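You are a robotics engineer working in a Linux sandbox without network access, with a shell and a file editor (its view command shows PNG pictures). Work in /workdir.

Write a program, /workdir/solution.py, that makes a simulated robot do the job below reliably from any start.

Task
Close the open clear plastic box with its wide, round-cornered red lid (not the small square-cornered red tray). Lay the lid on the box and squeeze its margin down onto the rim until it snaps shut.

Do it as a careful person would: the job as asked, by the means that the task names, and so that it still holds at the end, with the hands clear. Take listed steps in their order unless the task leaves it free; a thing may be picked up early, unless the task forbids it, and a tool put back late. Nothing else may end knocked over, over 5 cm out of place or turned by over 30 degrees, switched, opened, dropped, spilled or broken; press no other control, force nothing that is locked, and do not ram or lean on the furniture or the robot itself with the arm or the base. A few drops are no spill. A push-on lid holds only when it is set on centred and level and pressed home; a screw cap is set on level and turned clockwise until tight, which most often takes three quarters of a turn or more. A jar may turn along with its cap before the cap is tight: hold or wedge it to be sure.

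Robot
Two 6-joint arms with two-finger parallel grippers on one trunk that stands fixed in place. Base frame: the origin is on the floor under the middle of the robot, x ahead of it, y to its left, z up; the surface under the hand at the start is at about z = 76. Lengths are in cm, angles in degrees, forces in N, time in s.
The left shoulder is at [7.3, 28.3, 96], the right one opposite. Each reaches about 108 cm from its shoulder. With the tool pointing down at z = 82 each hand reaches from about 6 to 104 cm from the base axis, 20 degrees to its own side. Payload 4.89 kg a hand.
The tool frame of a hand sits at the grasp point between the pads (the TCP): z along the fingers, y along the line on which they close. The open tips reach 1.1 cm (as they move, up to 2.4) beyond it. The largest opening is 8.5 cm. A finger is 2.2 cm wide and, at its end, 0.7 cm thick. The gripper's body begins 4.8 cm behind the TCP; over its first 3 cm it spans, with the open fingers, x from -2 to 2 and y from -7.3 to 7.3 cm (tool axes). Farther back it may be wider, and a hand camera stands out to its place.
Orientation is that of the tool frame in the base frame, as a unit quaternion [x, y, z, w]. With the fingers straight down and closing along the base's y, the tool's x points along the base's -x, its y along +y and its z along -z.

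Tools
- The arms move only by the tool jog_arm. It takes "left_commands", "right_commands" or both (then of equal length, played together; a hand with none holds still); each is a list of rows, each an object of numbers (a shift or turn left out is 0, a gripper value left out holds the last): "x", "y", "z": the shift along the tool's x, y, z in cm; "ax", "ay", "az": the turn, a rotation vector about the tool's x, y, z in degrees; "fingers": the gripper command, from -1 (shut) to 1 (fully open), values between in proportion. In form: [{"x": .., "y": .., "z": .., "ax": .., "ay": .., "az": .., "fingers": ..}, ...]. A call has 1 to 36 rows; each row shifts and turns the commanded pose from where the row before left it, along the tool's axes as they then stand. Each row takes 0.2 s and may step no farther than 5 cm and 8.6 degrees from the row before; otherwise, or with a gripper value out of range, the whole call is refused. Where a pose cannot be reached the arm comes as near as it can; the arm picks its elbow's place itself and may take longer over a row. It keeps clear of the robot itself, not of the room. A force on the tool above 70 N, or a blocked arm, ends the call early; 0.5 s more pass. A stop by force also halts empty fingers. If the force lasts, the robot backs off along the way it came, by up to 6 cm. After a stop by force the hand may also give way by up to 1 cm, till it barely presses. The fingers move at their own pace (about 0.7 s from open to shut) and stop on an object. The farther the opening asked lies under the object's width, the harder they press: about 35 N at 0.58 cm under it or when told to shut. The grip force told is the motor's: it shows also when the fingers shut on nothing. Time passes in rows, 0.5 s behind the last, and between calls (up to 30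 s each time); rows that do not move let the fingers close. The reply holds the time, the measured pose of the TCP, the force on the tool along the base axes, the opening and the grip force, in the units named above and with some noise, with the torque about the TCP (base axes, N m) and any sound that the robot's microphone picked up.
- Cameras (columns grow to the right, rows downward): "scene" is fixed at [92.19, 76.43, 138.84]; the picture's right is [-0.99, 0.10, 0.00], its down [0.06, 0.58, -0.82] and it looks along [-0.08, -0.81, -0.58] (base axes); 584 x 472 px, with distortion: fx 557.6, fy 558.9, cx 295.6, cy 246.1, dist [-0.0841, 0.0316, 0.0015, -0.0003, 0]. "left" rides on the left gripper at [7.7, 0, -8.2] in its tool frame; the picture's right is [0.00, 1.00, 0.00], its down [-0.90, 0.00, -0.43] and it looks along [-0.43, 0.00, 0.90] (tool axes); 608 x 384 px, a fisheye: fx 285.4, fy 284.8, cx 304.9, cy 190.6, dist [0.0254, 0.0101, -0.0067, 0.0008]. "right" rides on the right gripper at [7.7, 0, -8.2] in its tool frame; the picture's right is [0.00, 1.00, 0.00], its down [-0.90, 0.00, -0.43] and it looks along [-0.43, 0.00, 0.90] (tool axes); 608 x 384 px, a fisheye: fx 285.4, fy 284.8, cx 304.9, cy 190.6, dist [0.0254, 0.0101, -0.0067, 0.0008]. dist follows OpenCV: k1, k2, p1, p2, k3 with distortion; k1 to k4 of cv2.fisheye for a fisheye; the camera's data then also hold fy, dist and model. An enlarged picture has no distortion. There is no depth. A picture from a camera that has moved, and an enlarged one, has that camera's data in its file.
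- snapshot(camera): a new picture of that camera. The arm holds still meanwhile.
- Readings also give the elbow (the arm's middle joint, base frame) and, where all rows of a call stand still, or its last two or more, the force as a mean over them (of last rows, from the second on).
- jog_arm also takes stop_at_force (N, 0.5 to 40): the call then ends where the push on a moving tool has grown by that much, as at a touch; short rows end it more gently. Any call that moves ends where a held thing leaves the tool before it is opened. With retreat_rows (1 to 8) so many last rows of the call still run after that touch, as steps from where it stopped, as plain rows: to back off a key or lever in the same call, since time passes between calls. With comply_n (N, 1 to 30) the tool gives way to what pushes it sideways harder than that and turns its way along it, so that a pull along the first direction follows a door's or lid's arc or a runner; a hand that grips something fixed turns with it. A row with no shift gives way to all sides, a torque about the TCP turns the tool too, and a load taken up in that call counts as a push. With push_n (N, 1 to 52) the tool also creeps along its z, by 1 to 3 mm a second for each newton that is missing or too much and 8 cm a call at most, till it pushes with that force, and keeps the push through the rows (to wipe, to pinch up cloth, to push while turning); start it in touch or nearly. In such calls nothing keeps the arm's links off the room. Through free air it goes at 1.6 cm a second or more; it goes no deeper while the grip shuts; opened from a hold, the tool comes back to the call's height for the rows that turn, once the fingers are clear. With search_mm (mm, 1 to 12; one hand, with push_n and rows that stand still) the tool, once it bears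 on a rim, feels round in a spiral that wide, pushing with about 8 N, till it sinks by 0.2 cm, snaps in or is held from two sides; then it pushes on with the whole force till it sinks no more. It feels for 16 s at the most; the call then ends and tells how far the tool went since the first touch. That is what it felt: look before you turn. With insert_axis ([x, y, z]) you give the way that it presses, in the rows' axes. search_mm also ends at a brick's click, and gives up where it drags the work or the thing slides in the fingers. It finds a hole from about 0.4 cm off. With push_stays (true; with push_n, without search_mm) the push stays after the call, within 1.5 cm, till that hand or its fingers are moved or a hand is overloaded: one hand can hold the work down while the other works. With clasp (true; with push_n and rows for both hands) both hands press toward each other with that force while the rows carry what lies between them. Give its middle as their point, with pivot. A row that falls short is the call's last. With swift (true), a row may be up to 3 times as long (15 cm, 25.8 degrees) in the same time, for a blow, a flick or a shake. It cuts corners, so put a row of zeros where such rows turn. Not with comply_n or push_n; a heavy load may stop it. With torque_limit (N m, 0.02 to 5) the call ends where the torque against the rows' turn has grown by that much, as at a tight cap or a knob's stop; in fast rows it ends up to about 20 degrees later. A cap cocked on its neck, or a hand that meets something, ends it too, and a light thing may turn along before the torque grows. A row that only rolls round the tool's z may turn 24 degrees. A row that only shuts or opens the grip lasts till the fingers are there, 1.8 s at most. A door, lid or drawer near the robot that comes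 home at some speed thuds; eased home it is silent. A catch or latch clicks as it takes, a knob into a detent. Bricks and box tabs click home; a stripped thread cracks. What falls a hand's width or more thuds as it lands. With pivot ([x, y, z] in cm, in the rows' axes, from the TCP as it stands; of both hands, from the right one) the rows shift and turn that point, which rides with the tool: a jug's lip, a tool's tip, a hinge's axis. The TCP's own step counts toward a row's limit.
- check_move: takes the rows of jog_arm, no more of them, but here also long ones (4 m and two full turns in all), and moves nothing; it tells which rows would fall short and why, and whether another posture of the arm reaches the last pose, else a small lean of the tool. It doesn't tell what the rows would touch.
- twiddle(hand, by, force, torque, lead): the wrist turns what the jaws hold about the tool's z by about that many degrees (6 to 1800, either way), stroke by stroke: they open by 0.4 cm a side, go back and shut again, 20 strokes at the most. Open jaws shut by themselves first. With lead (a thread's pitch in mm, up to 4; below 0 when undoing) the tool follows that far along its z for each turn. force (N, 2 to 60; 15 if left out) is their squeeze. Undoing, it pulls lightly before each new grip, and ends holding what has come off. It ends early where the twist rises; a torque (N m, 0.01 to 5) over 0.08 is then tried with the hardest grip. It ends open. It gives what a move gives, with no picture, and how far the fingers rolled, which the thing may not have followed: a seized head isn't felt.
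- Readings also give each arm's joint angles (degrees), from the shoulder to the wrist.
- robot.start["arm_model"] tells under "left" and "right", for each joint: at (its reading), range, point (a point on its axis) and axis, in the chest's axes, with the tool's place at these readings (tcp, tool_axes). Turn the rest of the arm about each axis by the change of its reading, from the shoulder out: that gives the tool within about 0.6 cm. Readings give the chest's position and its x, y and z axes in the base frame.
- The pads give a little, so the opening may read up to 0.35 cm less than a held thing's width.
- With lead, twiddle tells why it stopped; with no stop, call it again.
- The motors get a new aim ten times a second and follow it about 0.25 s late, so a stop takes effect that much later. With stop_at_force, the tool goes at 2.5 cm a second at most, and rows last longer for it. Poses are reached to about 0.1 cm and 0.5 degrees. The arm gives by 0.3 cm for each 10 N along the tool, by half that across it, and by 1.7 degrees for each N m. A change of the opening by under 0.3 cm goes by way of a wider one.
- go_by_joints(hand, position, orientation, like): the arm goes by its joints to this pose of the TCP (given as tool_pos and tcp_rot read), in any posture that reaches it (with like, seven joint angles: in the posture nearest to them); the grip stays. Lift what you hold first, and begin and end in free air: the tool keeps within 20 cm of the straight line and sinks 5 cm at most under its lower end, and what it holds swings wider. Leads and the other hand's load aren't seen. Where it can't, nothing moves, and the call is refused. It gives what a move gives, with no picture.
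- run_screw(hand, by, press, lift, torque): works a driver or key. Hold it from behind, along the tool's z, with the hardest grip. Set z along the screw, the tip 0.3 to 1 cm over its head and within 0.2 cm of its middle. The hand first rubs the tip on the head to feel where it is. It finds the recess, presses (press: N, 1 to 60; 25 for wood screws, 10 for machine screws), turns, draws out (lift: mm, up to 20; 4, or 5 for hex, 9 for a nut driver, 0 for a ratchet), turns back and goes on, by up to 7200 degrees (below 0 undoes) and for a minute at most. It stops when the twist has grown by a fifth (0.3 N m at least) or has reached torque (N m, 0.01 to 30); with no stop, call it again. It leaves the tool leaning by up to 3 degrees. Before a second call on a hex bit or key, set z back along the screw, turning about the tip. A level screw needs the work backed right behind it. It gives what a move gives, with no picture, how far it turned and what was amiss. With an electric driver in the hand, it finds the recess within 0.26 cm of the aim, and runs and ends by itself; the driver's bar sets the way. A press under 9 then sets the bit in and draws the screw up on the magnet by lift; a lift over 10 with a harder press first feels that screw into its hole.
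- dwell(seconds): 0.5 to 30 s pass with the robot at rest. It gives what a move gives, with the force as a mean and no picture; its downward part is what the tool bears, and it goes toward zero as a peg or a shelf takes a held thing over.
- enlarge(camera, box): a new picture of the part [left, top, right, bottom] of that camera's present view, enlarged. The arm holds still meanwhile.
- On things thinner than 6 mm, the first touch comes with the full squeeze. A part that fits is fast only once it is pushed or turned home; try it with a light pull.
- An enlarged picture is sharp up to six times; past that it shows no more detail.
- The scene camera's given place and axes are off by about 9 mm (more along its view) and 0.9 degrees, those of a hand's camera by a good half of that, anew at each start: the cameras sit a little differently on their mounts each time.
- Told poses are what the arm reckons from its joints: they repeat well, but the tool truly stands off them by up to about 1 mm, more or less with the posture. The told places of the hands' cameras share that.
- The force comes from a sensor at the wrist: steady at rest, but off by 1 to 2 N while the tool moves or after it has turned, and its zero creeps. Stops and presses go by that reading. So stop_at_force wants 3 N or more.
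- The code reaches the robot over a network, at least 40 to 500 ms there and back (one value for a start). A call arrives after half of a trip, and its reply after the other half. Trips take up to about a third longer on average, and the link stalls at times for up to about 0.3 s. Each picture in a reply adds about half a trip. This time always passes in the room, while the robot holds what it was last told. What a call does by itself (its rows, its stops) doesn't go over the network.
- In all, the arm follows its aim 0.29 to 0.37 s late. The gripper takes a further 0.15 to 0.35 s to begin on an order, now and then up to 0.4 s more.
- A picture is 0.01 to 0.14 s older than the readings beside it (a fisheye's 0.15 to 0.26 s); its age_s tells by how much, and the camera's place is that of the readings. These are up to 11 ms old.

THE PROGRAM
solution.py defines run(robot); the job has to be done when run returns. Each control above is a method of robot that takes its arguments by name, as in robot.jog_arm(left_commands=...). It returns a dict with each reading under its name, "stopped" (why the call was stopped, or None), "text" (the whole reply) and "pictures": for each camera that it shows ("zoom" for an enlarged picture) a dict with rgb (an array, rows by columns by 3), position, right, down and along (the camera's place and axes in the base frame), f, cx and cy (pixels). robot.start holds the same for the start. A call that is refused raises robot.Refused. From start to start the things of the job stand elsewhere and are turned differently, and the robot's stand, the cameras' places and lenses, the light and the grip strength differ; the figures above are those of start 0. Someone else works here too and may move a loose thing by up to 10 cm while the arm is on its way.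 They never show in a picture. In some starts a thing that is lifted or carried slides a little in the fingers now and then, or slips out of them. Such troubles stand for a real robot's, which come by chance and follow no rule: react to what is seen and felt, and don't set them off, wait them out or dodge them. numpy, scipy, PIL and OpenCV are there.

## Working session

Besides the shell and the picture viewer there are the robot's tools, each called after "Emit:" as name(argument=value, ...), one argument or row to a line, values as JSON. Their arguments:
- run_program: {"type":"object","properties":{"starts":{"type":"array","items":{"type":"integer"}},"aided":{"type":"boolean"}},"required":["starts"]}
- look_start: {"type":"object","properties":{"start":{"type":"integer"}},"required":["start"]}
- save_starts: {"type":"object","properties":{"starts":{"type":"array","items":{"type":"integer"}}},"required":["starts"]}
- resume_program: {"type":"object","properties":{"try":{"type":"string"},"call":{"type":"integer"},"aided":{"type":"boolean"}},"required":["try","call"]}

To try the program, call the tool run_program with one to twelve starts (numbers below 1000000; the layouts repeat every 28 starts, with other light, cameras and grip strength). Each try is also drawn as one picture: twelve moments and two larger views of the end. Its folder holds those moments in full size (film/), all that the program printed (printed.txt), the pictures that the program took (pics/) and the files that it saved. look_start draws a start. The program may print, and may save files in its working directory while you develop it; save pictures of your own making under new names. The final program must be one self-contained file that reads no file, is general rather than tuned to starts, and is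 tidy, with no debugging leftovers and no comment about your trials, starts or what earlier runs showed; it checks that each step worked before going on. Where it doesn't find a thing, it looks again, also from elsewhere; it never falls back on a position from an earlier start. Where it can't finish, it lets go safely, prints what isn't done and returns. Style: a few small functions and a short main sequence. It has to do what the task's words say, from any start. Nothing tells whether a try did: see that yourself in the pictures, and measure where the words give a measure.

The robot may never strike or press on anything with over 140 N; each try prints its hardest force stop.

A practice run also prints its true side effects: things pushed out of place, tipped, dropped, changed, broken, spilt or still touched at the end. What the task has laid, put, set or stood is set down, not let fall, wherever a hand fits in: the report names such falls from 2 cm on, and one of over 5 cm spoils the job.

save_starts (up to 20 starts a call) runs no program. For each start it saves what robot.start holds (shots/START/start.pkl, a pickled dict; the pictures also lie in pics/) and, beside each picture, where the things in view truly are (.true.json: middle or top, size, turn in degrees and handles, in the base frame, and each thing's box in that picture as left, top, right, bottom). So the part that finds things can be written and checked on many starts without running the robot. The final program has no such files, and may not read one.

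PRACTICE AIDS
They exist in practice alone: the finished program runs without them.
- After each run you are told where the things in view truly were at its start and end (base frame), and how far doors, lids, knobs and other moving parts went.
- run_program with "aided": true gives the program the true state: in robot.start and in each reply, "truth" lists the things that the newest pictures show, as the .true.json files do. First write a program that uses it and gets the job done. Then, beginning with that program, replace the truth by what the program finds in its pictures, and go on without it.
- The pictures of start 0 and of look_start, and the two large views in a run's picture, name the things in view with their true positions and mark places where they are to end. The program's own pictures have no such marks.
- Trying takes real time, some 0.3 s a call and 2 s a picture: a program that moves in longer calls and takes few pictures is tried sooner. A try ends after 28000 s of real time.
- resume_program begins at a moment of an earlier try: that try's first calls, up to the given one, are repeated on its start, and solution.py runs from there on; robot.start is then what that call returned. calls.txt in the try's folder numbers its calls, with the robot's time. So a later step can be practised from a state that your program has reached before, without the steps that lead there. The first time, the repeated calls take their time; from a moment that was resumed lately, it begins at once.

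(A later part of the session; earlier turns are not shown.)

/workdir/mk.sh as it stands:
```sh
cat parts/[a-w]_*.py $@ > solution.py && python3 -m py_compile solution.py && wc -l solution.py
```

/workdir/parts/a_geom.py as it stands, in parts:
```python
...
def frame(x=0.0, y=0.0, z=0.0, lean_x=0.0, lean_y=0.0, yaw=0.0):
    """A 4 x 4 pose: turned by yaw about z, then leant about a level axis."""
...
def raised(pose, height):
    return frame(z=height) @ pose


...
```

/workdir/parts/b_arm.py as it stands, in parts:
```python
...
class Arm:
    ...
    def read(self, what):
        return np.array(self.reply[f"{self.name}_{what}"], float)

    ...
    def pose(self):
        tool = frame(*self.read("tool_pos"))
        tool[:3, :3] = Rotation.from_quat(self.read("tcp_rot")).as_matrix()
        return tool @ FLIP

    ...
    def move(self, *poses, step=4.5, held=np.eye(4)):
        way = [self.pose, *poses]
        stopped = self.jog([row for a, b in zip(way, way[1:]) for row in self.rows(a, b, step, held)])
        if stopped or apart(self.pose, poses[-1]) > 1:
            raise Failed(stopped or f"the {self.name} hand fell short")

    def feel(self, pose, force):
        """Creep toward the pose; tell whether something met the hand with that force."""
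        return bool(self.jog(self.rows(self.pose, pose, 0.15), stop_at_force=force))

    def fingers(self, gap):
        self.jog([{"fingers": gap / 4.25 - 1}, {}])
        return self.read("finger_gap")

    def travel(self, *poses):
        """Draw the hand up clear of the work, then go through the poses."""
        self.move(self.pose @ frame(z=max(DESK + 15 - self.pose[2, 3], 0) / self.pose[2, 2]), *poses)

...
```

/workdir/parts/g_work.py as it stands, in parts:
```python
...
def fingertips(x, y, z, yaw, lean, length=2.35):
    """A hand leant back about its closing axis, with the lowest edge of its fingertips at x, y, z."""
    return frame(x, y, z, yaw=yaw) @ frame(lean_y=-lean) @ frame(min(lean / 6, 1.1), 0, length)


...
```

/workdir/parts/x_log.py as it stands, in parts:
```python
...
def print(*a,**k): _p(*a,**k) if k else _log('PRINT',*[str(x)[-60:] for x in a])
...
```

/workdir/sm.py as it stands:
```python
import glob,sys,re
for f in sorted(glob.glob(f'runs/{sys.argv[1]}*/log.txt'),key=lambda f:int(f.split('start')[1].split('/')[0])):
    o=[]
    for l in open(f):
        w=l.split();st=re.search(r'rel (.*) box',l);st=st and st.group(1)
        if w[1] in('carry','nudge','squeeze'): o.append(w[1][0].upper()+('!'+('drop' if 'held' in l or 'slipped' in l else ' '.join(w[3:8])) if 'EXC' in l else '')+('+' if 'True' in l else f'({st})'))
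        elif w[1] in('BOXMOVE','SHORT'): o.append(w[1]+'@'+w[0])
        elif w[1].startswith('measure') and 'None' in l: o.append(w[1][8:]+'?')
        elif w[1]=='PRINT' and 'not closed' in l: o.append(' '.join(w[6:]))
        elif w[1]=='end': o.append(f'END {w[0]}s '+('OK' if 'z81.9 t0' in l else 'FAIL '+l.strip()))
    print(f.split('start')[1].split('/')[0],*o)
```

Emit:
run_program(
  starts=[1,3,9,11,13,14,15,21,26,20],
  aided=true,
)

```text
start 1: the program crashed; ended at 55 s after 28 calls; force stops 0; side effects: none; picture: runs/036_start1/film.png
truly, at the start (base frame, cm): lidded plastic box middle [96.0, 8.9, 79.0], turned -174.0 degrees; lid middle [84.9, -11.3, 77.8], turned -135.0 degrees; brass hex nut middle [72.8, -40.3, 78.5], turned -133.0 degrees; flat digital scale tare button middle [82.7, -32.4, 77.9], slid to -0.0 (shut 0.0, open 0.2); M8 thread gauge middle [72.8, -40.3, 77.7], turned -133.0 degrees; M6 thread gauge middle [67.2, -45.9, 77.7], turned -136.0 degrees; flat digital scale middle [92.6, -34.6, 76.9], turned -135.0 degrees
truly, at the end (base frame, cm): lidded plastic box middle [96.1, 8.9, 79.0], turned -173.0 degrees; lid middle [96.1, 9.4, 82.6], turned -173.0 degrees; red reject tray middle [115.4, -3.9, 77.4], turned -135.0 degrees; thin hex bolt middle [59.6, -53.5, 77.8], turned -135.0 degrees; thick hex bolt middle [54.9, -58.2, 78.2], turned -135.0 degrees; beech bolt stand middle [57.3, -55.9, 77.2], turned -135.0 degrees; green pass tray middle [120.8, 1.5, 77.4], turned -135.0 degrees; M6 thread gauge middle [67.2, -45.9, 77.7], turned -136.0 degrees; brass hex nut middle [72.8, -40.3, 78.5], turned -133.0 degrees; small orange block middle [119.1, -15.5, 83.3], turned -107.0 degrees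; marker pen middle [65.8, -58.7, 76.9], turned -127.0 degrees; M8 thread gauge middle [72.8, -40.3, 77.7], turned -133.0 degrees; flat digital scale tare button middle [82.7, -32.4, 77.9], slid to -0.0 (shut 0.0, open 0.2); flat digital scale middle [92.6, -34.6, 76.9], turned -135.0 degrees
truly, parts that move: flat digital scale tare button slides from 0 (shut) to 2 (open) mm: -0 at the start, -0 to -0 on the way, -0 at the end
Traceback (most recent call last):
  File "solution.py", line 596, in run
    def run(robot): _run(_Robot(robot));_log('end',_state())
                    ~~~~^^^^^^^^^^^^^^^
  File "solution.py", line 545, in run
    close_box(right if hints and hints[0][1, 3] < 0 else left, hints)
    ~~~~~~~~~^^^^^^^^^^^^^^^^^^^^^^^^^^^^^^^^^^^^^^^^^^^^^^^^^^^^^^^^
  File "solution.py", line 532, in close_box
    lid = move_lid(arm, lid, seat, home)
  File "solution.py", line 508, in move_lid
    return carry(*needed(next(plans, None)), lid, seat)
  File "solution.py", line 579, in w
    _log(name,show(r,*a));return r
              ~~~~^^^^^^
  File "solution.py", line 585, in <lambda>
    for _n in('carry','nudge','squeeze'): _wrap(_n,lambda r,*a:f"{r or ''} {_state()}")
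                                                                  ^^^^^^^
ValueError: The truth value of an array with more than one element is ambiguous. Use a.any() or a.all()

start 3: the program crashed; ended at 838 s after 366 calls; force stops 0; side effects: none; picture: runs/036_start3/film.png
truly, at the start (base frame, cm): lidded plastic box middle [84.1, 6.2, 79.0], turned 51.0 degrees; brass hex nut middle [72.8, -40.3, 78.5], turned -133.0 degrees; M8 thread gauge middle [72.8, -40.3, 77.7], turned -133.0 degrees; flat digital scale tare button middle [82.7, -32.4, 77.9], slid to -0.0 (shut 0.0, open 0.2); M6 thread gauge middle [67.2, -45.9, 77.7], turned -136.0 degrees; lid middle [84.9, -11.3, 77.8], turned -135.0 degrees; thin hex bolt middle [59.6, -53.5, 77.8], turned -135.0 degrees; beech bolt stand middle [57.3, -55.9, 77.2], turned -135.0 degrees; flat digital scale middle [92.6, -34.6, 76.9], turned -135.0 degrees; thick hex bolt middle [54.9, -58.2, 78.2], turned -135.0 degrees; marker pen middle [65.8, -58.7, 76.9], turned -127.0 degrees; bench sponge middle [84.2, -51.6, 77.6]
truly, at the end (base frame, cm): lidded plastic box middle [84.1, 6.2, 79.0], turned 51.0 degrees; lid middle [83.4, 6.0, 83.0], turned -129.0 degrees; red reject tray middle [115.4, -3.9, 77.4], turned -135.0 degrees; flat digital scale tare button middle [82.7, -32.4, 77.9], slid to -0.0 (shut 0.0, open 0.2); green pass tray middle [120.8, 1.5, 77.4], turned -135.0 degrees
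truly, parts that move: flat digital scale tare button slides from 0 (shut) to 2 (open) mm: -0 at the start, -0 to -0 on the way, -0 at the end; glass cleaner bottle trigger turns from 0 (shut) to 20 (open) degrees: -0 at the start, -0 to -0 on the way, -0 at the end
Traceback (most recent call last):
  File "solution.py", line 596, in run
    def run(robot): _run(_Robot(robot));_log('end',_state())
                    ~~~~^^^^^^^^^^^^^^^
  File "solution.py", line 545, in run
    close_box(right if hints and hints[0][1, 3] < 0 else left, hints)
    ~~~~~~~~~^^^^^^^^^^^^^^^^^^^^^^^^^^^^^^^^^^^^^^^^^^^^^^^^^^^^^^^^
  File "solution.py", line 532, in close_box
    lid = move_lid(arm, lid, seat, home)
  File "solution.py", line 508, in move_lid
    return carry(*needed(next(plans, None)), lid, seat)
  File "solution.py", line 579, in w
    _log(name,show(r,*a));return r
              ~~~~^^^^^^
  File "solution.py", line 585, in <lambda>
    for _n in('carry','nudge','squeeze'): _wrap(_n,lambda r,*a:f"{r or ''} {_state()}")
                                                                  ^^^^^^^
ValueError: The truth value of an array with more than one element is ambiguous. Use a.any() or a.all()

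start 9: the program crashed; ended at 55 s after 28 calls; force stops 0; side effects: none; picture: runs/036_start9/film.png
truly, at the start (base frame, cm): lidded plastic box middle [99.1, -2.5, 79.0], turned 49.0 degrees; brass hex nut middle [69.3, -43.8, 78.5], turned -133.0 degrees; M8 thread gauge middle [69.3, -43.8, 77.7], turned -133.0 degrees; flat digital scale tare button middle [79.1, -36.0, 77.9], slid to -0.0 (shut 0.0, open 0.2); M6 thread gauge middle [63.6, -49.5, 77.7], turned -136.0 degrees; lid middle [81.3, -14.8, 77.8], turned -135.0 degrees; thin hex bolt middle [56.1, -57.0, 77.8], turned -135.0 degrees; beech bolt stand middle [53.8, -59.4, 77.2], turned -135.0 degrees; flat digital scale middle [89.1, -38.2, 76.9], turned -135.0 degrees; thick hex bolt middle [51.4, -61.7, 78.2], turned -135.0 degrees; bench sponge middle [80.6, -55.1, 77.6]; marker pen middle [62.2, -62.2, 76.9], turned -127.0 degrees
truly, at the end (base frame, cm): lidded plastic box middle [99.0, -2.5, 79.0], turned 48.0 degrees; lid middle [98.8, -2.6, 82.9], turned -133.0 degrees; red reject tray middle [111.9, -7.5, 77.4], turned -135.0 degrees; small orange block middle [115.5, -19.1, 83.3], turned -107.0 degrees; green pass tray middle [117.3, -2.0, 77.4], turned -135.0 degrees; flat digital scale middle [89.1, -38.2, 76.9], turned -135.0 degrees; flat digital scale tare button middle [79.1, -36.0, 77.9], slid to -0.0 (shut 0.0, open 0.2); short hex bolt middle [129.8, -9.4, 82.6], turned 58.0 degrees; small washer middle [129.7, -6.8, 82.1], turned -135.0 degrees; hex nut middle [130.1, -4.4, 82.3], turned -123.0 degrees; short hex bolt middle [131.4, -8.1, 82.6], turned 59.0 degrees; orange loom wire middle [125.4, -29.7, 83.6]; yellow loom wire middle [125.5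, -30.5, 83.4]; long hex bolt middle [131.9, -4.6, 82.5], turned -39.0 degrees; small hex nut middle [132.9, -8.0, 82.3], turned -100.0 degrees; large washer middle [133.7, -6.4, 82.1], turned -135.0 degrees
truly, parts that move: flat digital scale tare button slides from 0 (shut) to 2 (open) mm: -0 at the start, -0 to -0 on the way, -0 at the end; top tool pedestal drawer slides from 0 (shut) to 455 (open) mm: 0 at the start, 0 to 0 on the way, 0 at the end
Traceback (most recent call last):
  File "solution.py", line 596, in run
    def run(robot): _run(_Robot(robot));_log('end',_state())
                    ~~~~^^^^^^^^^^^^^^^
  File "solution.py", line 545, in run
    close_box(right if hints and hints[0][1, 3] < 0 else left, hints)
    ~~~~~~~~~^^^^^^^^^^^^^^^^^^^^^^^^^^^^^^^^^^^^^^^^^^^^^^^^^^^^^^^^
  File "solution.py", line 532, in close_box
    lid = move_lid(arm, lid, seat, home)
  File "solution.py", line 508, in move_lid
    return carry(*needed(next(plans, None)), lid, seat)
  File "solution.py", line 579, in w
    _log(name,show(r,*a));return r
              ~~~~^^^^^^
  File "solution.py", line 585, in <lambda>
    for _n in('carry','nudge','squeeze'): _wrap(_n,lambda r,*a:f"{r or ''} {_state()}")
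                                                                  ^^^^^^^
ValueError: The truth value of an array with more than one element is ambiguous. Use a.any() or a.all()

start 11: the program crashed; ended at 100 s after 51 calls; force stops 0; side effects: lot box/cap is still touched; picture: runs/036_start11/film.png
truly, at the start (base frame, cm): lidded plastic box middle [107.8, 24.7, 79.0], turned 27.0 degrees; lid middle [81.3, -7.8, 77.8], turned -135.0 degrees; brass hex nut middle [69.3, -36.8, 78.5], turned -133.0 degrees; M8 thread gauge middle [69.3, -36.8, 77.7], turned -133.0 degrees; flat digital scale tare button middle [79.1, -28.9, 77.9], slid to -0.0 (shut 0.0, open 0.2); M6 thread gauge middle [63.6, -42.4, 77.7], turned -136.0 degrees
truly, at the end (base frame, cm): lidded plastic box middle [108.0, 24.8, 79.0], turned 27.0 degrees; lid middle [107.9, 24.9, 82.5], turned -153.0 degrees; green pass tray middle [117.3, 5.0, 77.4], turned -135.0 degrees; red reject tray middle [111.9, -0.4, 77.4], turned -135.0 degrees; undersize washer middle [127.1, 25.4, 76.5], turned -135.0 degrees; large washer middle [130.1, 22.7, 76.5], turned -135.0 degrees; black hex nut middle [129.9, 28.1, 76.7], turned -115.0 degrees; thin hex bolt middle [56.1, -50.0, 77.8], turned -135.0 degrees; thick hex bolt middle [51.4, -54.7, 78.2], turned -135.0 degrees; beech bolt stand middle [53.7, -52.3, 77.2], turned -135.0 degrees; blue goods tray middle [131.5, 26.9, 77.1], turned -135.0 degrees; M6 thread gauge middle [63.6, -42.4, 77.7], turned -136.0 degrees; hex nut middle [130.1, 2.6, 82.3], turned -123.0 degrees; thin hex bolt middle [132.5, 31.3, 76.8], turned -57.0 degrees; grey console cable middle [134.4, 16.3, 76.5]; small washer middle [129.7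, 0.3, 82.1], turned -135.0 degrees
truly, parts that move: flat digital scale tare button slides from 0 (shut) to 2 (open) mm: -0 at the start, -0 to -0 on the way, -0 at the end
Traceback (most recent call last):
  File "solution.py", line 596, in run
    def run(robot): _run(_Robot(robot));_log('end',_state())
                    ~~~~^^^^^^^^^^^^^^^
  File "solution.py", line 545, in run
    close_box(right if hints and hints[0][1, 3] < 0 else left, hints)
    ~~~~~~~~~^^^^^^^^^^^^^^^^^^^^^^^^^^^^^^^^^^^^^^^^^^^^^^^^^^^^^^^^
  File "solution.py", line 532, in close_box
    lid = move_lid(arm, lid, seat, home)
  File "solution.py", line 508, in move_lid
    return carry(*needed(next(plans, None)), lid, seat)
  File "solution.py", line 579, in w
    _log(name,show(r,*a));return r
              ~~~~^^^^^^
  File "solution.py", line 585, in <lambda>
    for _n in('carry','nudge','squeeze'): _wrap(_n,lambda r,*a:f"{r or ''} {_state()}")
                                                                  ^^^^^^^
ValueError: The truth value of an array with more than one element is ambiguous. Use a.any() or a.all()

start 13: the program crashed; ended at 54 s after 28 calls; force stops 0; side effects: none; picture: runs/036_start13/film.png
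truly, at the start (base frame, cm): lidded plastic box middle [100.3, 16.7, 79.0], turned 79.0 degrees; brass hex nut middle [69.3, -36.8, 78.5], turned -133.0 degrees; flat digital scale tare button middle [79.1, -28.9, 77.9], slid to -0.0 (shut 0.0, open 0.2); M8 thread gauge middle [69.3, -36.8, 77.7], turned -133.0 degrees; M6 thread gauge middle [63.6, -42.4, 77.7], turned -136.0 degrees; lid middle [81.3, -7.8, 77.8], turned -135.0 degrees; flat digital scale middle [89.1, -31.1, 76.9], turned -135.0 degrees; thin hex bolt middle [56.1, -50.0, 77.8], turned -135.0 degrees; bench sponge middle [80.6, -48.1, 77.6]; beech bolt stand middle [53.7, -52.3, 77.2], turned -135.0 degrees; marker pen middle [62.2, -55.1, 76.9], turned -127.0 degrees; glass cleaner bottle trigger middle [90.6, -55.3, 94.0], turned to -0.0 degrees (shut 0.0, open 20.0); thick hex bolt middle [51.4, -54.7, 78.2], turned -135.0 degrees; glass cleaner bottle middle [89.1, -58.0, 87.2], turned -120.0 degrees
truly, at the end (base frame, cm): lidded plastic box middle [100.3, 16.7, 79.0], turned 79.0 degrees; lid middle [100.2, 17.0, 83.1], turned -101.0 degrees; green pass tray middle [117.3, 5.0, 77.4], turned -135.0 degrees; undersize washer middle [127.1, 25.4, 76.5], turned -135.0 degrees; red reject tray middle [111.9, -0.4, 77.4], turned -135.0 degrees; black hex nut middle [129.9, 28.1, 76.7], turned -115.0 degrees; large washer middle [130.1, 22.7, 76.5], turned -135.0 degrees; blue goods tray middle [131.5, 26.9, 77.1], turned -135.0 degrees; thin hex bolt middle [56.1, -50.0, 77.8], turned -135.0 degrees; thick hex bolt middle [51.4, -54.7, 78.2], turned -135.0 degrees; thin hex bolt middle [132.5, 31.3, 76.8], turned -57.0 degrees; beech bolt stand middle [53.7, -52.3, 77.2], turned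 -135.0 degrees; M6 thread gauge middle [63.6, -42.4, 77.7], turned -136.0 degrees; grey console cable middle [134.4, 16.3, 76.5]; long hex bolt middle [135.8, 28.3, 76.9], turned -35.0 degrees; hex nut middle [130.1, 2.6, 82.3], turned -123.0 degrees
truly, parts that move: flat digital scale tare button slides from 0 (shut) to 2 (open) mm: -0 at the start, -0 to -0 on the way, -0 at the end; glass cleaner bottle trigger turns from 0 (shut) to 20 (open) degrees: -0 at the start, -0 to -0 on the way, -0 at the end
Traceback (most recent call last):
  File "solution.py", line 596, in run
    def run(robot): _run(_Robot(robot));_log('end',_state())
                    ~~~~^^^^^^^^^^^^^^^
  File "solution.py", line 545, in run
    close_box(right if hints and hints[0][1, 3] < 0 else left, hints)
    ~~~~~~~~~^^^^^^^^^^^^^^^^^^^^^^^^^^^^^^^^^^^^^^^^^^^^^^^^^^^^^^^^
  File "solution.py", line 532, in close_box
    lid = move_lid(arm, lid, seat, home)
  File "solution.py", line 508, in move_lid
    return carry(*needed(next(plans, None)), lid, seat)
  File "solution.py", line 579, in w
    _log(name,show(r,*a));return r
              ~~~~^^^^^^
  File "solution.py", line 585, in <lambda>
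    for _n in('carry','nudge','squeeze'): _wrap(_n,lambda r,*a:f"{r or ''} {_state()}")
                                                                  ^^^^^^^
ValueError: The truth value of an array with more than one element is ambiguous. Use a.any() or a.all()

start 14: the program crashed; ended at 58 s after 28 calls; force stops 0; side effects: none; picture: runs/036_start14/film.png
truly, at the start (base frame, cm): lidded plastic box middle [108.1, 29.8, 79.0], turned -177.0 degrees; brass hex nut middle [72.8, -33.2, 78.5], turned -133.0 degrees; M8 thread gauge middle [72.8, -33.2, 77.7], turned -133.0 degrees; flat digital scale tare button middle [82.7, -25.4, 77.9], slid to -0.0 (shut 0.0, open 0.2); M6 thread gauge middle [67.2, -38.9, 77.7], turned -136.0 degrees; lid middle [84.9, -4.2, 77.8], turned -135.0 degrees; thin hex bolt middle [59.6, -46.4, 77.8], turned -135.0 degrees; beech bolt stand middle [57.3, -48.8, 77.2], turned -135.0 degrees; flat digital scale middle [92.6, -27.6, 76.9], turned -135.0 degrees; thick hex bolt middle [54.9, -51.1, 78.2], turned -135.0 degrees; bench sponge middle [84.2, -44.5, 77.6]; marker pen middle [65.8, -51.6, 76.9], turned -127.0 degrees
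truly, at the end (base frame, cm): lidded plastic box middle [108.1, 29.8, 79.0], turned -177.0 degrees; lid middle [107.3, 30.1, 83.0], turned -177.0 degrees; undersize washer middle [130.6, 28.9, 76.5], turned -135.0 degrees; black hex nut middle [133.4, 31.6, 76.7], turned -115.0 degrees; large washer middle [133.6, 26.2, 76.5], turned -135.0 degrees; blue goods tray middle [135.1, 30.4, 77.1], turned -135.0 degrees; green pass tray middle [120.8, 8.6, 77.4], turned -135.0 degrees; thin hex bolt middle [136.1, 34.8, 76.8], turned -57.0 degrees; thick hex bolt middle [54.9, -51.1, 78.2], turned -135.0 degrees; beech bolt stand middle [57.3, -48.8, 77.2], turned -135.0 degrees; red reject tray middle [115.4, 3.1, 77.4], turned -135.0 degrees; long hex bolt middle [139.3, 31.9, 76.9], turned -35.0 degrees; grey console cable middle [137.9, 19.8, 76.5]; M6 thread gauge middle [67.2, -38.9, 77.7], turned -136.0 degrees; marker pen middle [65.8, -51.6, 76.9], turned -127.0 degrees; hex nut middle [133.7, 6.2, 82.3], turned -123.0 degrees
truly, parts that move: flat digital scale tare button slides from 0 (shut) to 2 (open) mm: -0 at the start, -0 to -0 on the way, -0 at the end
Traceback (most recent call last):
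  File "solution.py", line 596, in run
    def run(robot): _run(_Robot(robot));_log('end',_state())
                    ~~~~^^^^^^^^^^^^^^^
  File "solution.py", line 545, in run
    close_box(right if hints and hints[0][1, 3] < 0 else left, hints)
    ~~~~~~~~~^^^^^^^^^^^^^^^^^^^^^^^^^^^^^^^^^^^^^^^^^^^^^^^^^^^^^^^^
  File "solution.py", line 532, in close_box
    lid = move_lid(arm, lid, seat, home)
  File "solution.py", line 508, in move_lid
    return carry(*needed(next(plans, None)), lid, seat)
  File "solution.py", line 579, in w
    _log(name,show(r,*a));return r
              ~~~~^^^^^^
  File "solution.py", line 585, in <lambda>
    for _n in('carry','nudge','squeeze'): _wrap(_n,lambda r,*a:f"{r or ''} {_state()}")
                                                                  ^^^^^^^
ValueError: The truth value of an array with more than one element is ambiguous. Use a.any() or a.all()

start 15: the program crashed; ended at 54 s after 28 calls; force stops 0; side effects: none; picture: runs/036_start15/film.png
truly, at the start (base frame, cm): lidded plastic box middle [104.4, 13.6, 79.0], turned 130.0 degrees; brass hex nut middle [69.3, -36.8, 78.5], turned -133.0 degrees; M8 thread gauge middle [69.3, -36.8, 77.7], turned -133.0 degrees; lid middle [81.3, -7.8, 77.8], turned -135.0 degrees; flat digital scale tare button middle [79.1, -28.9, 77.9], slid to -0.0 (shut 0.0, open 0.2); M6 thread gauge middle [63.6, -42.4, 77.7], turned -136.0 degrees
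truly, at the end (base frame, cm): lidded plastic box middle [104.5, 13.6, 79.0], turned 130.0 degrees; lid middle [103.9, 13.7, 83.0], turned -50.0 degrees; green pass tray middle [117.3, 5.0, 77.4], turned -135.0 degrees; red reject tray middle [111.9, -0.4, 77.4], turned -135.0 degrees; undersize washer middle [127.1, 25.4, 76.5], turned -135.0 degrees; thick hex bolt middle [51.4, -54.7, 78.2], turned -135.0 degrees; large washer middle [130.1, 22.6, 76.5], turned -135.0 degrees; beech bolt stand middle [53.7, -52.3, 77.2], turned -135.0 degrees; black hex nut middle [129.9, 28.1, 76.7], turned -115.0 degrees; blue goods tray middle [131.5, 26.9, 77.1], turned -135.0 degrees; M6 thread gauge middle [63.6, -42.4, 77.7], turned -136.0 degrees; hex nut middle [130.1, 2.6, 82.3], turned -123.0 degrees; small orange block middle [115.5, -12.0, 83.3], turned -107.0 degrees; thin hex bolt middle [132.6, 31.2, 76.8], turned -57.0 degrees; grey console cable middle [134.4, 16.3, 76.5]; marker pen middle [62.2, -55.2, 76.9], turned -127.0 degrees
truly, parts that move: flat digital scale tare button slides from 0 (shut) to 2 (open) mm: -0 at the start, -0 to -0 on the way, -0 at the end
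Traceback (most recent call last):
  File "solution.py", line 596, in run
    def run(robot): _run(_Robot(robot));_log('end',_state())
                    ~~~~^^^^^^^^^^^^^^^
  File "solution.py", line 545, in run
    close_box(right if hints and hints[0][1, 3] < 0 else left, hints)
    ~~~~~~~~~^^^^^^^^^^^^^^^^^^^^^^^^^^^^^^^^^^^^^^^^^^^^^^^^^^^^^^^^
  File "solution.py", line 532, in close_box
    lid = move_lid(arm, lid, seat, home)
  File "solution.py", line 508, in move_lid
    return carry(*needed(next(plans, None)), lid, seat)
  File "solution.py", line 579, in w
    _log(name,show(r,*a));return r
              ~~~~^^^^^^
  File "solution.py", line 585, in <lambda>
    for _n in('carry','nudge','squeeze'): _wrap(_n,lambda r,*a:f"{r or ''} {_state()}")
                                                                  ^^^^^^^
ValueError: The truth value of an array with more than one element is ambiguous. Use a.any() or a.all()

start 21: the program crashed; ended at 108 s after 54 calls; force stops 0; side effects: lot box/cap is still touched; picture: runs/036_start21/film.png
truly, at the start (base frame, cm): lidded plastic box middle [93.0, -0.2, 79.0], turned -85.0 degrees; brass hex nut middle [69.3, -43.8, 78.5], turned -133.0 degrees; flat digital scale tare button middle [79.1, -36.0, 77.9], slid to -0.0 (shut 0.0, open 0.2); M8 thread gauge middle [69.3, -43.8, 77.7], turned -133.0 degrees; lid middle [81.3, -14.8, 77.8], turned -135.0 degrees; M6 thread gauge middle [63.6, -49.5, 77.7], turned -136.0 degrees; flat digital scale middle [89.1, -38.2, 76.9], turned -135.0 degrees; thin hex bolt middle [56.1, -57.0, 77.8], turned -135.0 degrees; bench sponge middle [80.6, -55.1, 77.6]; beech bolt stand middle [53.8, -59.4, 77.2], turned -135.0 degrees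; thick hex bolt middle [51.4, -61.7, 78.2], turned -135.0 degrees; marker pen middle [62.2, -62.2, 76.9], turned -127.0 degrees
truly, at the end (base frame, cm): lidded plastic box middle [93.0, -0.2, 79.0], turned -85.0 degrees; lid middle [92.4, 1.2, 83.2], turned -85.0 degrees; red reject tray middle [111.9, -7.5, 77.4], turned -135.0 degrees; small orange block middle [115.5, -19.1, 83.3], turned -107.0 degrees; green pass tray middle [117.3, -2.0, 77.4], turned -135.0 degrees; flat digital scale middle [89.1, -38.2, 76.9], turned -135.0 degrees; flat digital scale tare button middle [79.1, -36.0, 77.9], slid to -0.0 (shut 0.0, open 0.2); short hex bolt middle [129.8, -9.4, 82.6], turned 58.0 degrees; small washer middle [129.7, -6.8, 82.1], turned -135.0 degrees; hex nut middle [130.1, -4.4, 82.3], turned -123.0 degrees; short hex bolt middle [131.4, -8.1, 82.6], turned 59.0 degrees; short hex bolt middle [132.0, -9.7, 82.6], turned 155.0 degrees; long hex bolt middle [131.9, -4.6, 82.5], turned -39.0 degrees; orange loom wire middle [125.4, -29.7, 83.6]; black loom wire middle [125.8, -29.1, 83.5]; yellow loom wire middle [125.5, -30.5, 83.4]
truly, parts that move: flat digital scale tare button slides from 0 (shut) to 2 (open) mm: -0 at the start, -0 to -0 on the way, -0 at the end
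Traceback (most recent call last):
  File "solution.py", line 596, in run
    def run(robot): _run(_Robot(robot));_log('end',_state())
                    ~~~~^^^^^^^^^^^^^^^
  File "solution.py", line 545, in run
    close_box(right if hints and hints[0][1, 3] < 0 else left, hints)
    ~~~~~~~~~^^^^^^^^^^^^^^^^^^^^^^^^^^^^^^^^^^^^^^^^^^^^^^^^^^^^^^^^
  File "solution.py", line 532, in close_box
    lid = move_lid(arm, lid, seat, home)
  File "solution.py", line 508, in move_lid
    return carry(*needed(next(plans, None)), lid, seat)
  File "solution.py", line 579, in w
    _log(name,show(r,*a));return r
              ~~~~^^^^^^
  File "solution.py", line 585, in <lambda>
    for _n in('carry','nudge','squeeze'): _wrap(_n,lambda r,*a:f"{r or ''} {_state()}")
                                                                  ^^^^^^^
ValueError: The truth value of an array with more than one element is ambiguous. Use a.any() or a.all()

start 26: the program crashed; ended at 61 s after 29 calls; force stops 0; side effects: none; picture: runs/036_start26/film.png
truly, at the start (base frame, cm): lidded plastic box middle [74.4, 28.2, 79.0], turned 54.0 degrees; lid middle [78.0, -33.0, 77.8], turned -90.0 degrees; black hex nut middle [87.0, 26.7, 76.7], turned -70.0 degrees; thin hex bolt middle [86.6, 30.8, 76.8], turned -12.0 degrees; undersize washer middle [86.9, 22.8, 76.5], turned -90.0 degrees; blue goods tray middle [89.0, 27.0, 77.1], turned -90.0 degrees; long hex bolt middle [91.0, 31.0, 76.9], turned 10.0 degrees; large washer middle [91.0, 23.0, 76.5], turned -90.0 degrees; pen middle [87.5, 45.0, 76.5], turned -94.0 degrees
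truly, at the end (base frame, cm): lidded plastic box middle [74.4, 28.2, 79.0], turned 53.0 degrees; lid middle [74.4, 28.0, 82.5], turned -127.0 degrees; undersize washer middle [86.9, 22.8, 76.5], turned -90.0 degrees; black hex nut middle [87.0, 26.7, 76.7], turned -70.0 degrees; thin hex bolt middle [86.6, 30.8, 76.8], turned -12.0 degrees; blue goods tray middle [89.0, 27.0, 77.1], turned -90.0 degrees; large washer middle [91.0, 23.0, 76.5], turned -90.0 degrees; long hex bolt middle [91.0, 31.0, 76.9], turned 10.0 degrees; grey console cable middle [98.5, 21.5, 76.5]; pen middle [87.5, 45.0, 76.5], turned -94.0 degrees; clear lot key middle [97.5, 36.9, 80.4], slid to -0.0 (shut 0.0, open 0.4); green pass tray middle [94.4, 1.5, 77.4], turned -90.0 degrees; add to lot key middle [97.5, 42.3, 80.4], slid to -0.0 (shut 0.0, open 0.4); hex nut middle [105.2, 8.8, 82.3], turned -78.0 degrees; red reject tray middle [94.4, -6.2, 77.4], turned -90.0 degrees; field knob middle [103.9, 37.8, 82.8], turned to -35.0 degrees (shut -35.0, open 35.0)
truly, parts that move: flat digital scale tare button slides from 0 (shut) to 2 (open) mm: -0 at the start, -0 to -0 on the way, -0 at the end; clear lot key slides from 0 (shut) to 4 (open) mm: -0 at the start, -0 to -0 on the way, -0 at the end; add to lot key slides from 0 (shut) to 4 (open) mm: -0 at the start, -0 to -0 on the way, -0 at the end; field knob turns from -35 (shut) to 35 (open) degrees: -35 at the start, -35 to -35 on the way, -35 at the end; top lamp switch turns from -22 (shut) to 22 (open) degrees: 22 at the start, 22 to 22 on the way, 22 at the end; measure key slides from 0 (shut) to 4 (open) mm: -0 at the start, -0 to -0 on the way, -0 at the end; back light switch turns from -22 (shut) to 22 (open) degrees: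 22 at the start, 22 to 22 on the way, 22 at the end; count key slides from 0 (shut) to 4 (open) mm: -0 at the start, -0 to -0 on the way, -0 at the end
Traceback (most recent call last):
  File "solution.py", line 596, in run
    def run(robot): _run(_Robot(robot));_log('end',_state())
                    ~~~~^^^^^^^^^^^^^^^
  File "solution.py", line 545, in run
    close_box(right if hints and hints[0][1, 3] < 0 else left, hints)
    ~~~~~~~~~^^^^^^^^^^^^^^^^^^^^^^^^^^^^^^^^^^^^^^^^^^^^^^^^^^^^^^^^
  File "solution.py", line 532, in close_box
    lid = move_lid(arm, lid, seat, home)
  File "solution.py", line 508, in move_lid
    return carry(*needed(next(plans, None)), lid, seat)
  File "solution.py", line 579, in w
    _log(name,show(r,*a));return r
              ~~~~^^^^^^
  File "solution.py", line 585, in <lambda>
    for _n in('carry','nudge','squeeze'): _wrap(_n,lambda r,*a:f"{r or ''} {_state()}")
                                                                  ^^^^^^^
ValueError: The truth value of an array with more than one element is ambiguous. Use a.any() or a.all()

start 20: the program crashed; ended at 59 s after 28 calls; force stops 0; side effects: none; picture: runs/036_start20/film.png
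truly, at the start (base frame, cm): lidded plastic box middle [102.9, 29.6, 79.0], turned -78.0 degrees; lid middle [81.3, -7.8, 77.8], turned -135.0 degrees; brass hex nut middle [69.3, -36.8, 78.5], turned -133.0 degrees; flat digital scale tare button middle [79.1, -28.9, 77.9], slid to -0.0 (shut 0.0, open 0.2); M8 thread gauge middle [69.3, -36.8, 77.7], turned -133.0 degrees; M6 thread gauge middle [63.6, -42.4, 77.7], turned -136.0 degrees; flat digital scale middle [89.1, -31.1, 76.9], turned -135.0 degrees
truly, at the end (base frame, cm): lidded plastic box middle [102.9, 29.6, 79.0], turned -79.0 degrees; lid middle [102.5, 30.1, 83.0], turned -79.0 degrees; undersize washer middle [127.1, 25.4, 76.5], turned -135.0 degrees; black hex nut middle [129.9, 28.1, 76.7], turned -115.0 degrees; thick hex bolt middle [51.4, -54.7, 78.2], turned -135.0 degrees; beech bolt stand middle [53.7, -52.3, 77.2], turned -135.0 degrees; thin hex bolt middle [132.5, 31.3, 76.8], turned -57.0 degrees; blue goods tray middle [131.5, 26.9, 77.1], turned -135.0 degrees; large washer middle [130.1, 22.7, 76.5], turned -135.0 degrees; M6 thread gauge middle [63.6, -42.4, 77.7], turned -136.0 degrees; marker pen middle [62.2, -55.1, 76.9], turned -127.0 degrees; long hex bolt middle [135.8, 28.3, 76.9], turned -35.0 degrees; green pass tray middle [117.3, 5.0, 77.4], turned -135.0 degrees; M8 thread gauge middle [69.3, -36.8, 77.7], turned -133.0 degrees; grey console cable middle [134.4, 16.3, 76.5]; red reject tray middle [111.9, -0.4, 77.4], turned -135.0 degrees
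truly, parts that move: flat digital scale tare button slides from 0 (shut) to 2 (open) mm: -0 at the start, -0 to -0 on the way, -0 at the end
Traceback (most recent call last):
  File "solution.py", line 596, in run
    def run(robot): _run(_Robot(robot));_log('end',_state())
                    ~~~~^^^^^^^^^^^^^^^
  File "solution.py", line 545, in run
    close_box(right if hints and hints[0][1, 3] < 0 else left, hints)
    ~~~~~~~~~^^^^^^^^^^^^^^^^^^^^^^^^^^^^^^^^^^^^^^^^^^^^^^^^^^^^^^^^
  File "solution.py", line 532, in close_box
    lid = move_lid(arm, lid, seat, home)
  File "solution.py", line 508, in move_lid
    return carry(*needed(next(plans, None)), lid, seat)
  File "solution.py", line 579, in w
    _log(name,show(r,*a));return r
              ~~~~^^^^^^
  File "solution.py", line 585, in <lambda>
    for _n in('carry','nudge','squeeze'): _wrap(_n,lambda r,*a:f"{r or ''} {_state()}")
                                                                  ^^^^^^^
ValueError: The truth value of an array with more than one element is ambiguous. Use a.any() or a.all()
```

```bash
cd /workdir && python3 sm.py 036
```

```text
1
3 C!the fingers missed the lid's(-13.2 -12.8 -6 z78.4 t13) C!the fingers missed the lid's(-13.3 -14.7 -5 z78.3 t13) C!the fingers missed the lid's(-13.4 -15.4 -4 z77.8 t0) C!the fingers missed the lid's(-13.6 -15.4 -6 z77.8 t0) C!the fingers missed the lid's(-13.7 -15.7 -7 z77.8 t0) C!the fingers missed the lid's(-13.7 -16.0 -7 z77.8 t0) C!the fingers missed the lid's(-13.8 -17.2 -7 z78.4 t13) C!the fingers missed the lid's(-14.1 -18.6 -8 z78.3 t12) C!the fingers missed the lid's(-14.2 -19.2 -8 z78.2 t8) C!the fingers missed the lid's(-14.1 -19.3 -8 z78.2 t8) C!the fingers missed the lid's(-14.5 -20.4 -11 z78.4 t15) C!the fingers missed the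 lid's(-14.6 -20.6 -13 z78.6 t22) C!drop(-11.2 -13.7 -12 z77.8 t0) C!the fingers missed the lid's(-11.3 -14.6 -13 z77.8 t0)
9
11 C!drop(-34.9 -15.1 15 z77.8 t0)
13
14
15
20
21 C!drop(14.3 -13.5 -52 z77.8 t0)
26
```

```bash
cd /workdir && sed -i "s/{r or ''} {_state/{'True' if r is True else ''} {_state/" parts/x_log.py; cut -c1-130 runs/036_start3/log.txt | grep -v -e PRINT -e "carry EXC the f" -e measure_box| head -20; echo; cut -c1-130 runs/036_start21/log.txt; for s in 1 9 11 13 14 15 20 26; do echo $s $(grep -h -e choose -e pinch runs/036_start$s/log.txt | tail -2); done
```

```text
28 measure_lid err [0.2 -0.0 0.0 0.0 0.0 -0.3]
42 choose right tilt0 roll21 tilt6 roll17 at [-0.6  4.4]
60 pinch EXC the fingers missed the lid's margin | rel -13.1 -11.2 -6 z78.4 t14 box 84.1 6.2 51 t0
83 measure_lid err [0.2 -0.0 0.1 -1.5 0.7 -0.2]
97 choose right tilt2 roll22 tilt6 roll16 at [-0.6  4.4]
114 pinch EXC the fingers missed the lid's margin | rel -13.3 -13.1 -7 z78.4 t13 box 84.1 6.2 51 t0
137 measure_lid err [0.2 0.0 0.2 -1.6 0.5 0.4]
151 choose right tilt2 roll25 tilt6 roll16 at [-0.6  4.5]
168 pinch EXC the fingers missed the lid's margin | rel -13.3 -14.5 -5 z78.3 t12 box 84.1 6.2 51 t0
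191 measure_lid err [0.2 -0.1 0.1 -1.5 0.6 0.0]
205 choose right tilt2 roll26 tilt6 roll16 at [-0.6  4.5]
222 pinch EXC the fingers missed the lid's margin | rel -13.6 -14.7 -6 z78.4 t14 box 84.1 6.2 51 t0
245 measure_lid err [0.2 -0.1 0.2 -1.7 0.5 -0.2]
258 choose right tilt2 roll23 tilt6 roll16 at [-0.6  4.5]
275 pinch EXC the fingers missed the lid's margin | rel -13.6 -15.0 -6 z78.4 t13 box 84.1 6.2 51 t0
298 measure_lid err [0.2 0.0 0.1 -1.1 0.6 0.5]
312 choose right tilt1 roll23 tilt6 roll16 at [-0.6  4.4]
330 pinch EXC the fingers missed the lid's margin | rel -13.7 -15.3 -7 z78.4 t13 box 84.1 6.2 51 t0
355 measure_lid err [0.2 0.0 0.1 -0.9 0.5 -0.3]
369 choose right tilt1 roll23 tilt6 roll16 at [-0.6  4.4]

26 measure_lid err [0.1 0.2 0.0 0.0 0.0 -0.2]
39 measure_box err [0.1 -0.1 2.9 0.0 0.0 -0.2]
39 choose right tilt18 roll-62 tilt19 roll-16 at [7.1 0.9]
54 pinch dz 0.06 gap 1.2
58 carry EXC stopped in row 8 (right hand): the held thing left the tool; the comma | rel 14.3 -13.5 -52 z77.8 t0 box 93.0 -0.2 -8
58 PRINT Looking again: ng left the tool; the commanded pose is now the measured one
76 measure_lid err [0.1 0.2 0.2 -2.0 -0.0 -0.0]
87 measure_box err [0.2 -0.1 2.9 0.0 0.0 -0.2]
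87 choose right tilt16 roll-64 tilt19 roll-16 at [7.1 0.9]
102 pinch dz -0.12 gap 1.2
1 37 choose left tilt15 roll-6 tilt16 roll-62 at [-8.4 -0.9] 49 pinch dz 0.07 gap 1.2
9 37 choose right tilt12 roll-62 tilt14 roll-65 at [-8.4 -0.9] 49 pinch dz 0.01 gap 1.19
11 81 choose left tilt19 roll-12 tilt22 roll-52 at [-8.4 -0.9] 92 pinch dz 0.06 gap 1.19
13 35 choose left tilt21 roll-16 tilt22 roll1 at [-8.4 0.9] 47 pinch dz -0.01 gap 1.19
14 39 choose left tilt27 roll75 tilt33 roll7 at [0.3 4.4] 51 pinch dz 0.07 gap 1.19
15 35 choose left tilt18 roll-17 tilt19 roll55 at [-8.4 0.9] 47 pinch dz 0.11 gap 1.19
20 40 choose left tilt15 roll-16 tilt16 roll15 at [-8.4 0.9] 51 pinch dz 0.09 gap 1.19
26 38 choose right tilt0 roll-1 tilt6 roll-81 at [-8.4 0.1] 53 pinch dz 0.04 gap 1.21
```

```bash
cd /workdir && sed -n 19,29p runs/036_start3/calls.txt | tr '\n' ';'; cat > parts/x_pinch.py <<'E'

def run(robot):
    r=robot.dwell(seconds=.5);robot.start.update({'chest position':[0,0,96],'arm_model':{'left':{'point':[[6,42,0]]},'right':{'point':[[6,-42,0]]}}})
    a=Arm(robot,'right');a.reply=r;f=open('log.txt','w')
    def T(): return [x for x in a.reply['truth'] if x['name']=='lid'][0]
    def lg(): t=T();return f"| dz{a.pose[2,3]-h[2,3]:.2f} F{a.read('force')[2]} g{a.read('finger_gap')} z{t['centre'][2]} t{t['tilt']}"
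    for side,gap,back,lean in((1,3,.05,0),(-1,3,.12,0),(1,4,.2,0),(-1,2.5,.08,0),(1,4,.2,24),(-1,3,.12,24),(1,3,.05,24),(-1,3,.12,9)):
        t=T();lid=frame(*t['centre'][:2],77.85,yaw=t['yaw']+180);h=lid@fingertips(0,4.3*side,.45,0,lean)
        a.travel();a.fingers(gap);a.travel(raised(h,8),raised(h,.9));a.feel(raised(h,-.9),4);o=[lg()]
        a.move(raised(a.pose,back));o.append(lg());a.fingers(0);o.append(lg());a.fingers(1.8)
        print(side,gap,back,lean,*o,file=f,flush=True)
E
sh mk.sh parts/x_pinch.py
```

```text
19 42.3 s jog_arm;20 42.7 s enlarge;21 45.7 s jog_arm;22 49.7 s jog_arm;23 54.0 s jog_arm;24 57.0 s jog_arm;25 58.2 s jog_arm;26 60.3 s jog_arm;27 62.3 s jog_arm;28 66.3 s jog_arm;29 70.5 s jog_arm;561 solution.py
```

Emit:
resume_program(
  try="036_start3",
  call=22,
  aided=true,
)

```text
start 3: the program crashed; ended at 51 s after 1 calls; force stops 0; side effects: none; picture: runs/037_start3/film.png
truly, at the start (base frame, cm): lidded plastic box middle [84.1, 6.2, 79.0], turned 51.0 degrees; brass hex nut middle [72.8, -40.3, 78.5], turned -133.0 degrees; M8 thread gauge middle [72.8, -40.3, 77.7], turned -133.0 degrees; flat digital scale tare button middle [82.7, -32.4, 77.9], slid to -0.0 (shut 0.0, open 0.2); M6 thread gauge middle [67.2, -45.9, 77.7], turned -136.0 degrees; lid middle [84.9, -11.3, 77.8], turned -135.0 degrees; thin hex bolt middle [59.6, -53.5, 77.8], turned -135.0 degrees; beech bolt stand middle [57.3, -55.9, 77.2], turned -135.0 degrees; flat digital scale middle [92.6, -34.6, 76.9], turned -135.0 degrees; thick hex bolt middle [54.9, -58.2, 78.2], turned -135.0 degrees; marker pen middle [65.8, -58.7, 76.9], turned -127.0 degrees; bench sponge middle [84.2, -51.6, 77.6]
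truly, at the end (base frame, cm): lidded plastic box middle [84.1, 6.2, 79.0], turned 51.0 degrees; thin hex bolt middle [59.6, -53.5, 77.8], turned -135.0 degrees; thick hex bolt middle [54.9, -58.2, 78.2], turned -135.0 degrees; beech bolt stand middle [57.3, -55.9, 77.2], turned -135.0 degrees; M6 thread gauge middle [67.2, -45.9, 77.7], turned -136.0 degrees; brass hex nut middle [72.8, -40.3, 78.5], turned -133.0 degrees; marker pen middle [65.8, -58.7, 76.9], turned -127.0 degrees; M8 thread gauge middle [72.8, -40.3, 77.7], turned -133.0 degrees
truly, parts that move: flat digital scale tare button slides from 0 (shut) to 2 (open) mm: -0 at the start, -0 to -0 on the way, -0 at the end
Traceback (most recent call last):
  File "solution.py", line 558, in run
    t=T();lid=frame(*t['centre'][:2],77.85,yaw=t['yaw']+180);h=lid@fingertips(0,4.3*side,.45,0,lean)
  File "solution.py", line 555, in T
    def T(): return [x for x in a.reply['truth'] if x['name']=='lid'][0]
                    ~~~~~~~~~~~~~~~~~~~~~~~~~~~~~~~~~~~~~~~~~~~~~~~~~^^^
IndexError: list index out of range
```

```bash
cd /workdir && cat runs/037*/log.txt
```

```text
(no output)
```

```bash
cd /workdir && sed -i "s/^    for side,gap,back,lean in/    a.travel(frame(84,-11,95))\n&/" parts/x_pinch.py && sh mk.sh parts/x_pinch.py
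```

```text
562 solution.py
```

Emit:
resume_program(
  try="036_start3",
  call=22,
  aided=true,
)

```text
start 3: the program ran to its end; ended at 165 s after 58 calls; force stops 0; side effects: none; picture: runs/038_start3/film.png
truly, at the start (base frame, cm): lidded plastic box middle [84.1, 6.2, 79.0], turned 51.0 degrees; brass hex nut middle [72.8, -40.3, 78.5], turned -133.0 degrees; M8 thread gauge middle [72.8, -40.3, 77.7], turned -133.0 degrees; flat digital scale tare button middle [82.7, -32.4, 77.9], slid to -0.0 (shut 0.0, open 0.2); M6 thread gauge middle [67.2, -45.9, 77.7], turned -136.0 degrees; lid middle [84.9, -11.3, 77.8], turned -135.0 degrees; thin hex bolt middle [59.6, -53.5, 77.8], turned -135.0 degrees; beech bolt stand middle [57.3, -55.9, 77.2], turned -135.0 degrees; flat digital scale middle [92.6, -34.6, 76.9], turned -135.0 degrees; thick hex bolt middle [54.9, -58.2, 78.2], turned -135.0 degrees; marker pen middle [65.8, -58.7, 76.9], turned -127.0 degrees; bench sponge middle [84.2, -51.6, 77.6]
truly, at the end (base frame, cm): lidded plastic box middle [84.1, 6.2, 79.0], turned 51.0 degrees; lid middle [84.8, -11.3, 77.8], turned -137.0 degrees; flat digital scale tare button middle [82.7, -32.4, 77.9], slid to -0.0 (shut 0.0, open 0.2); flat digital scale middle [92.6, -34.6, 76.9], turned -135.0 degrees; red reject tray middle [115.4, -3.9, 77.4], turned -135.0 degrees; M8 thread gauge middle [72.8, -40.3, 77.7], turned -133.0 degrees; small orange block middle [119.1, -15.5, 83.3], turned -107.0 degrees; green pass tray middle [120.8, 1.5, 77.4], turned -135.0 degrees; bench sponge middle [84.2, -51.6, 77.6]; M6 thread gauge middle [67.2, -45.9, 77.7], turned -136.0 degrees; orange loom wire middle [128.9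, -26.1, 83.6]; black loom wire middle [129.3, -25.5, 83.5]; yellow loom wire middle [129.0, -27.0, 83.4]
truly, parts that move: flat digital scale tare button slides from 0 (shut) to 2 (open) mm: -0 at the start, -0 to -0 on the way, -0 at the end
```

```bash
cd /workdir && cat runs/038*/log.txt
```

```text
1 3 0.05 0 | dz-0.01 F0.5 g3.05 z77.8 t0 | dz-0.01 F0.3 g3.05 z77.8 t0 | dz0.01 F0.4 g0.0 z78.4 t15
-1 3 0.12 0 | dz0.01 F0.5 g3.0 z77.8 t0 | dz0.10 F-0.7 g3.0 z77.8 t0 | dz0.10 F-0.6 g1.2 z77.8 t0
1 4 0.2 0 | dz-0.11 F1.0 g4.0 z77.8 t0 | dz0.09 F-0.1 g4.0 z77.8 t0 | dz0.09 F-0.1 g1.2 z77.8 t0
-1 2.5 0.08 0 | dz0.03 F1.3 g2.52 z77.8 t0 | dz0.03 F0.9 g2.52 z77.8 t0 | dz0.14 F1.4 g1.2 z77.8 t0
1 4 0.2 24 | dz-0.10 F0.9 g4.0 z77.8 t0 | dz0.07 F-0.1 g4.0 z77.8 t0 | dz0.10 F0.8 g1.2 z77.8 t0
-1 3 0.12 24 | dz-0.02 F1.2 g3.0 z77.8 t0 | dz0.08 F-0.5 g3.0 z77.8 t0 | dz0.10 F-0.5 g1.2 z77.8 t0
1 3 0.05 24 | dz-0.00 F1.3 g3.0 z77.8 t0 | dz0.01 F0.8 g3.0 z77.8 t0 | dz0.03 F0.1 g0.0 z78.4 t14
-1 3 0.12 9 | dz-0.01 F1.1 g3.0 z77.8 t0 | dz0.10 F0.2 g3.0 z77.8 t0 | dz0.10 F-0.1 g1.2 z77.8 t0
```

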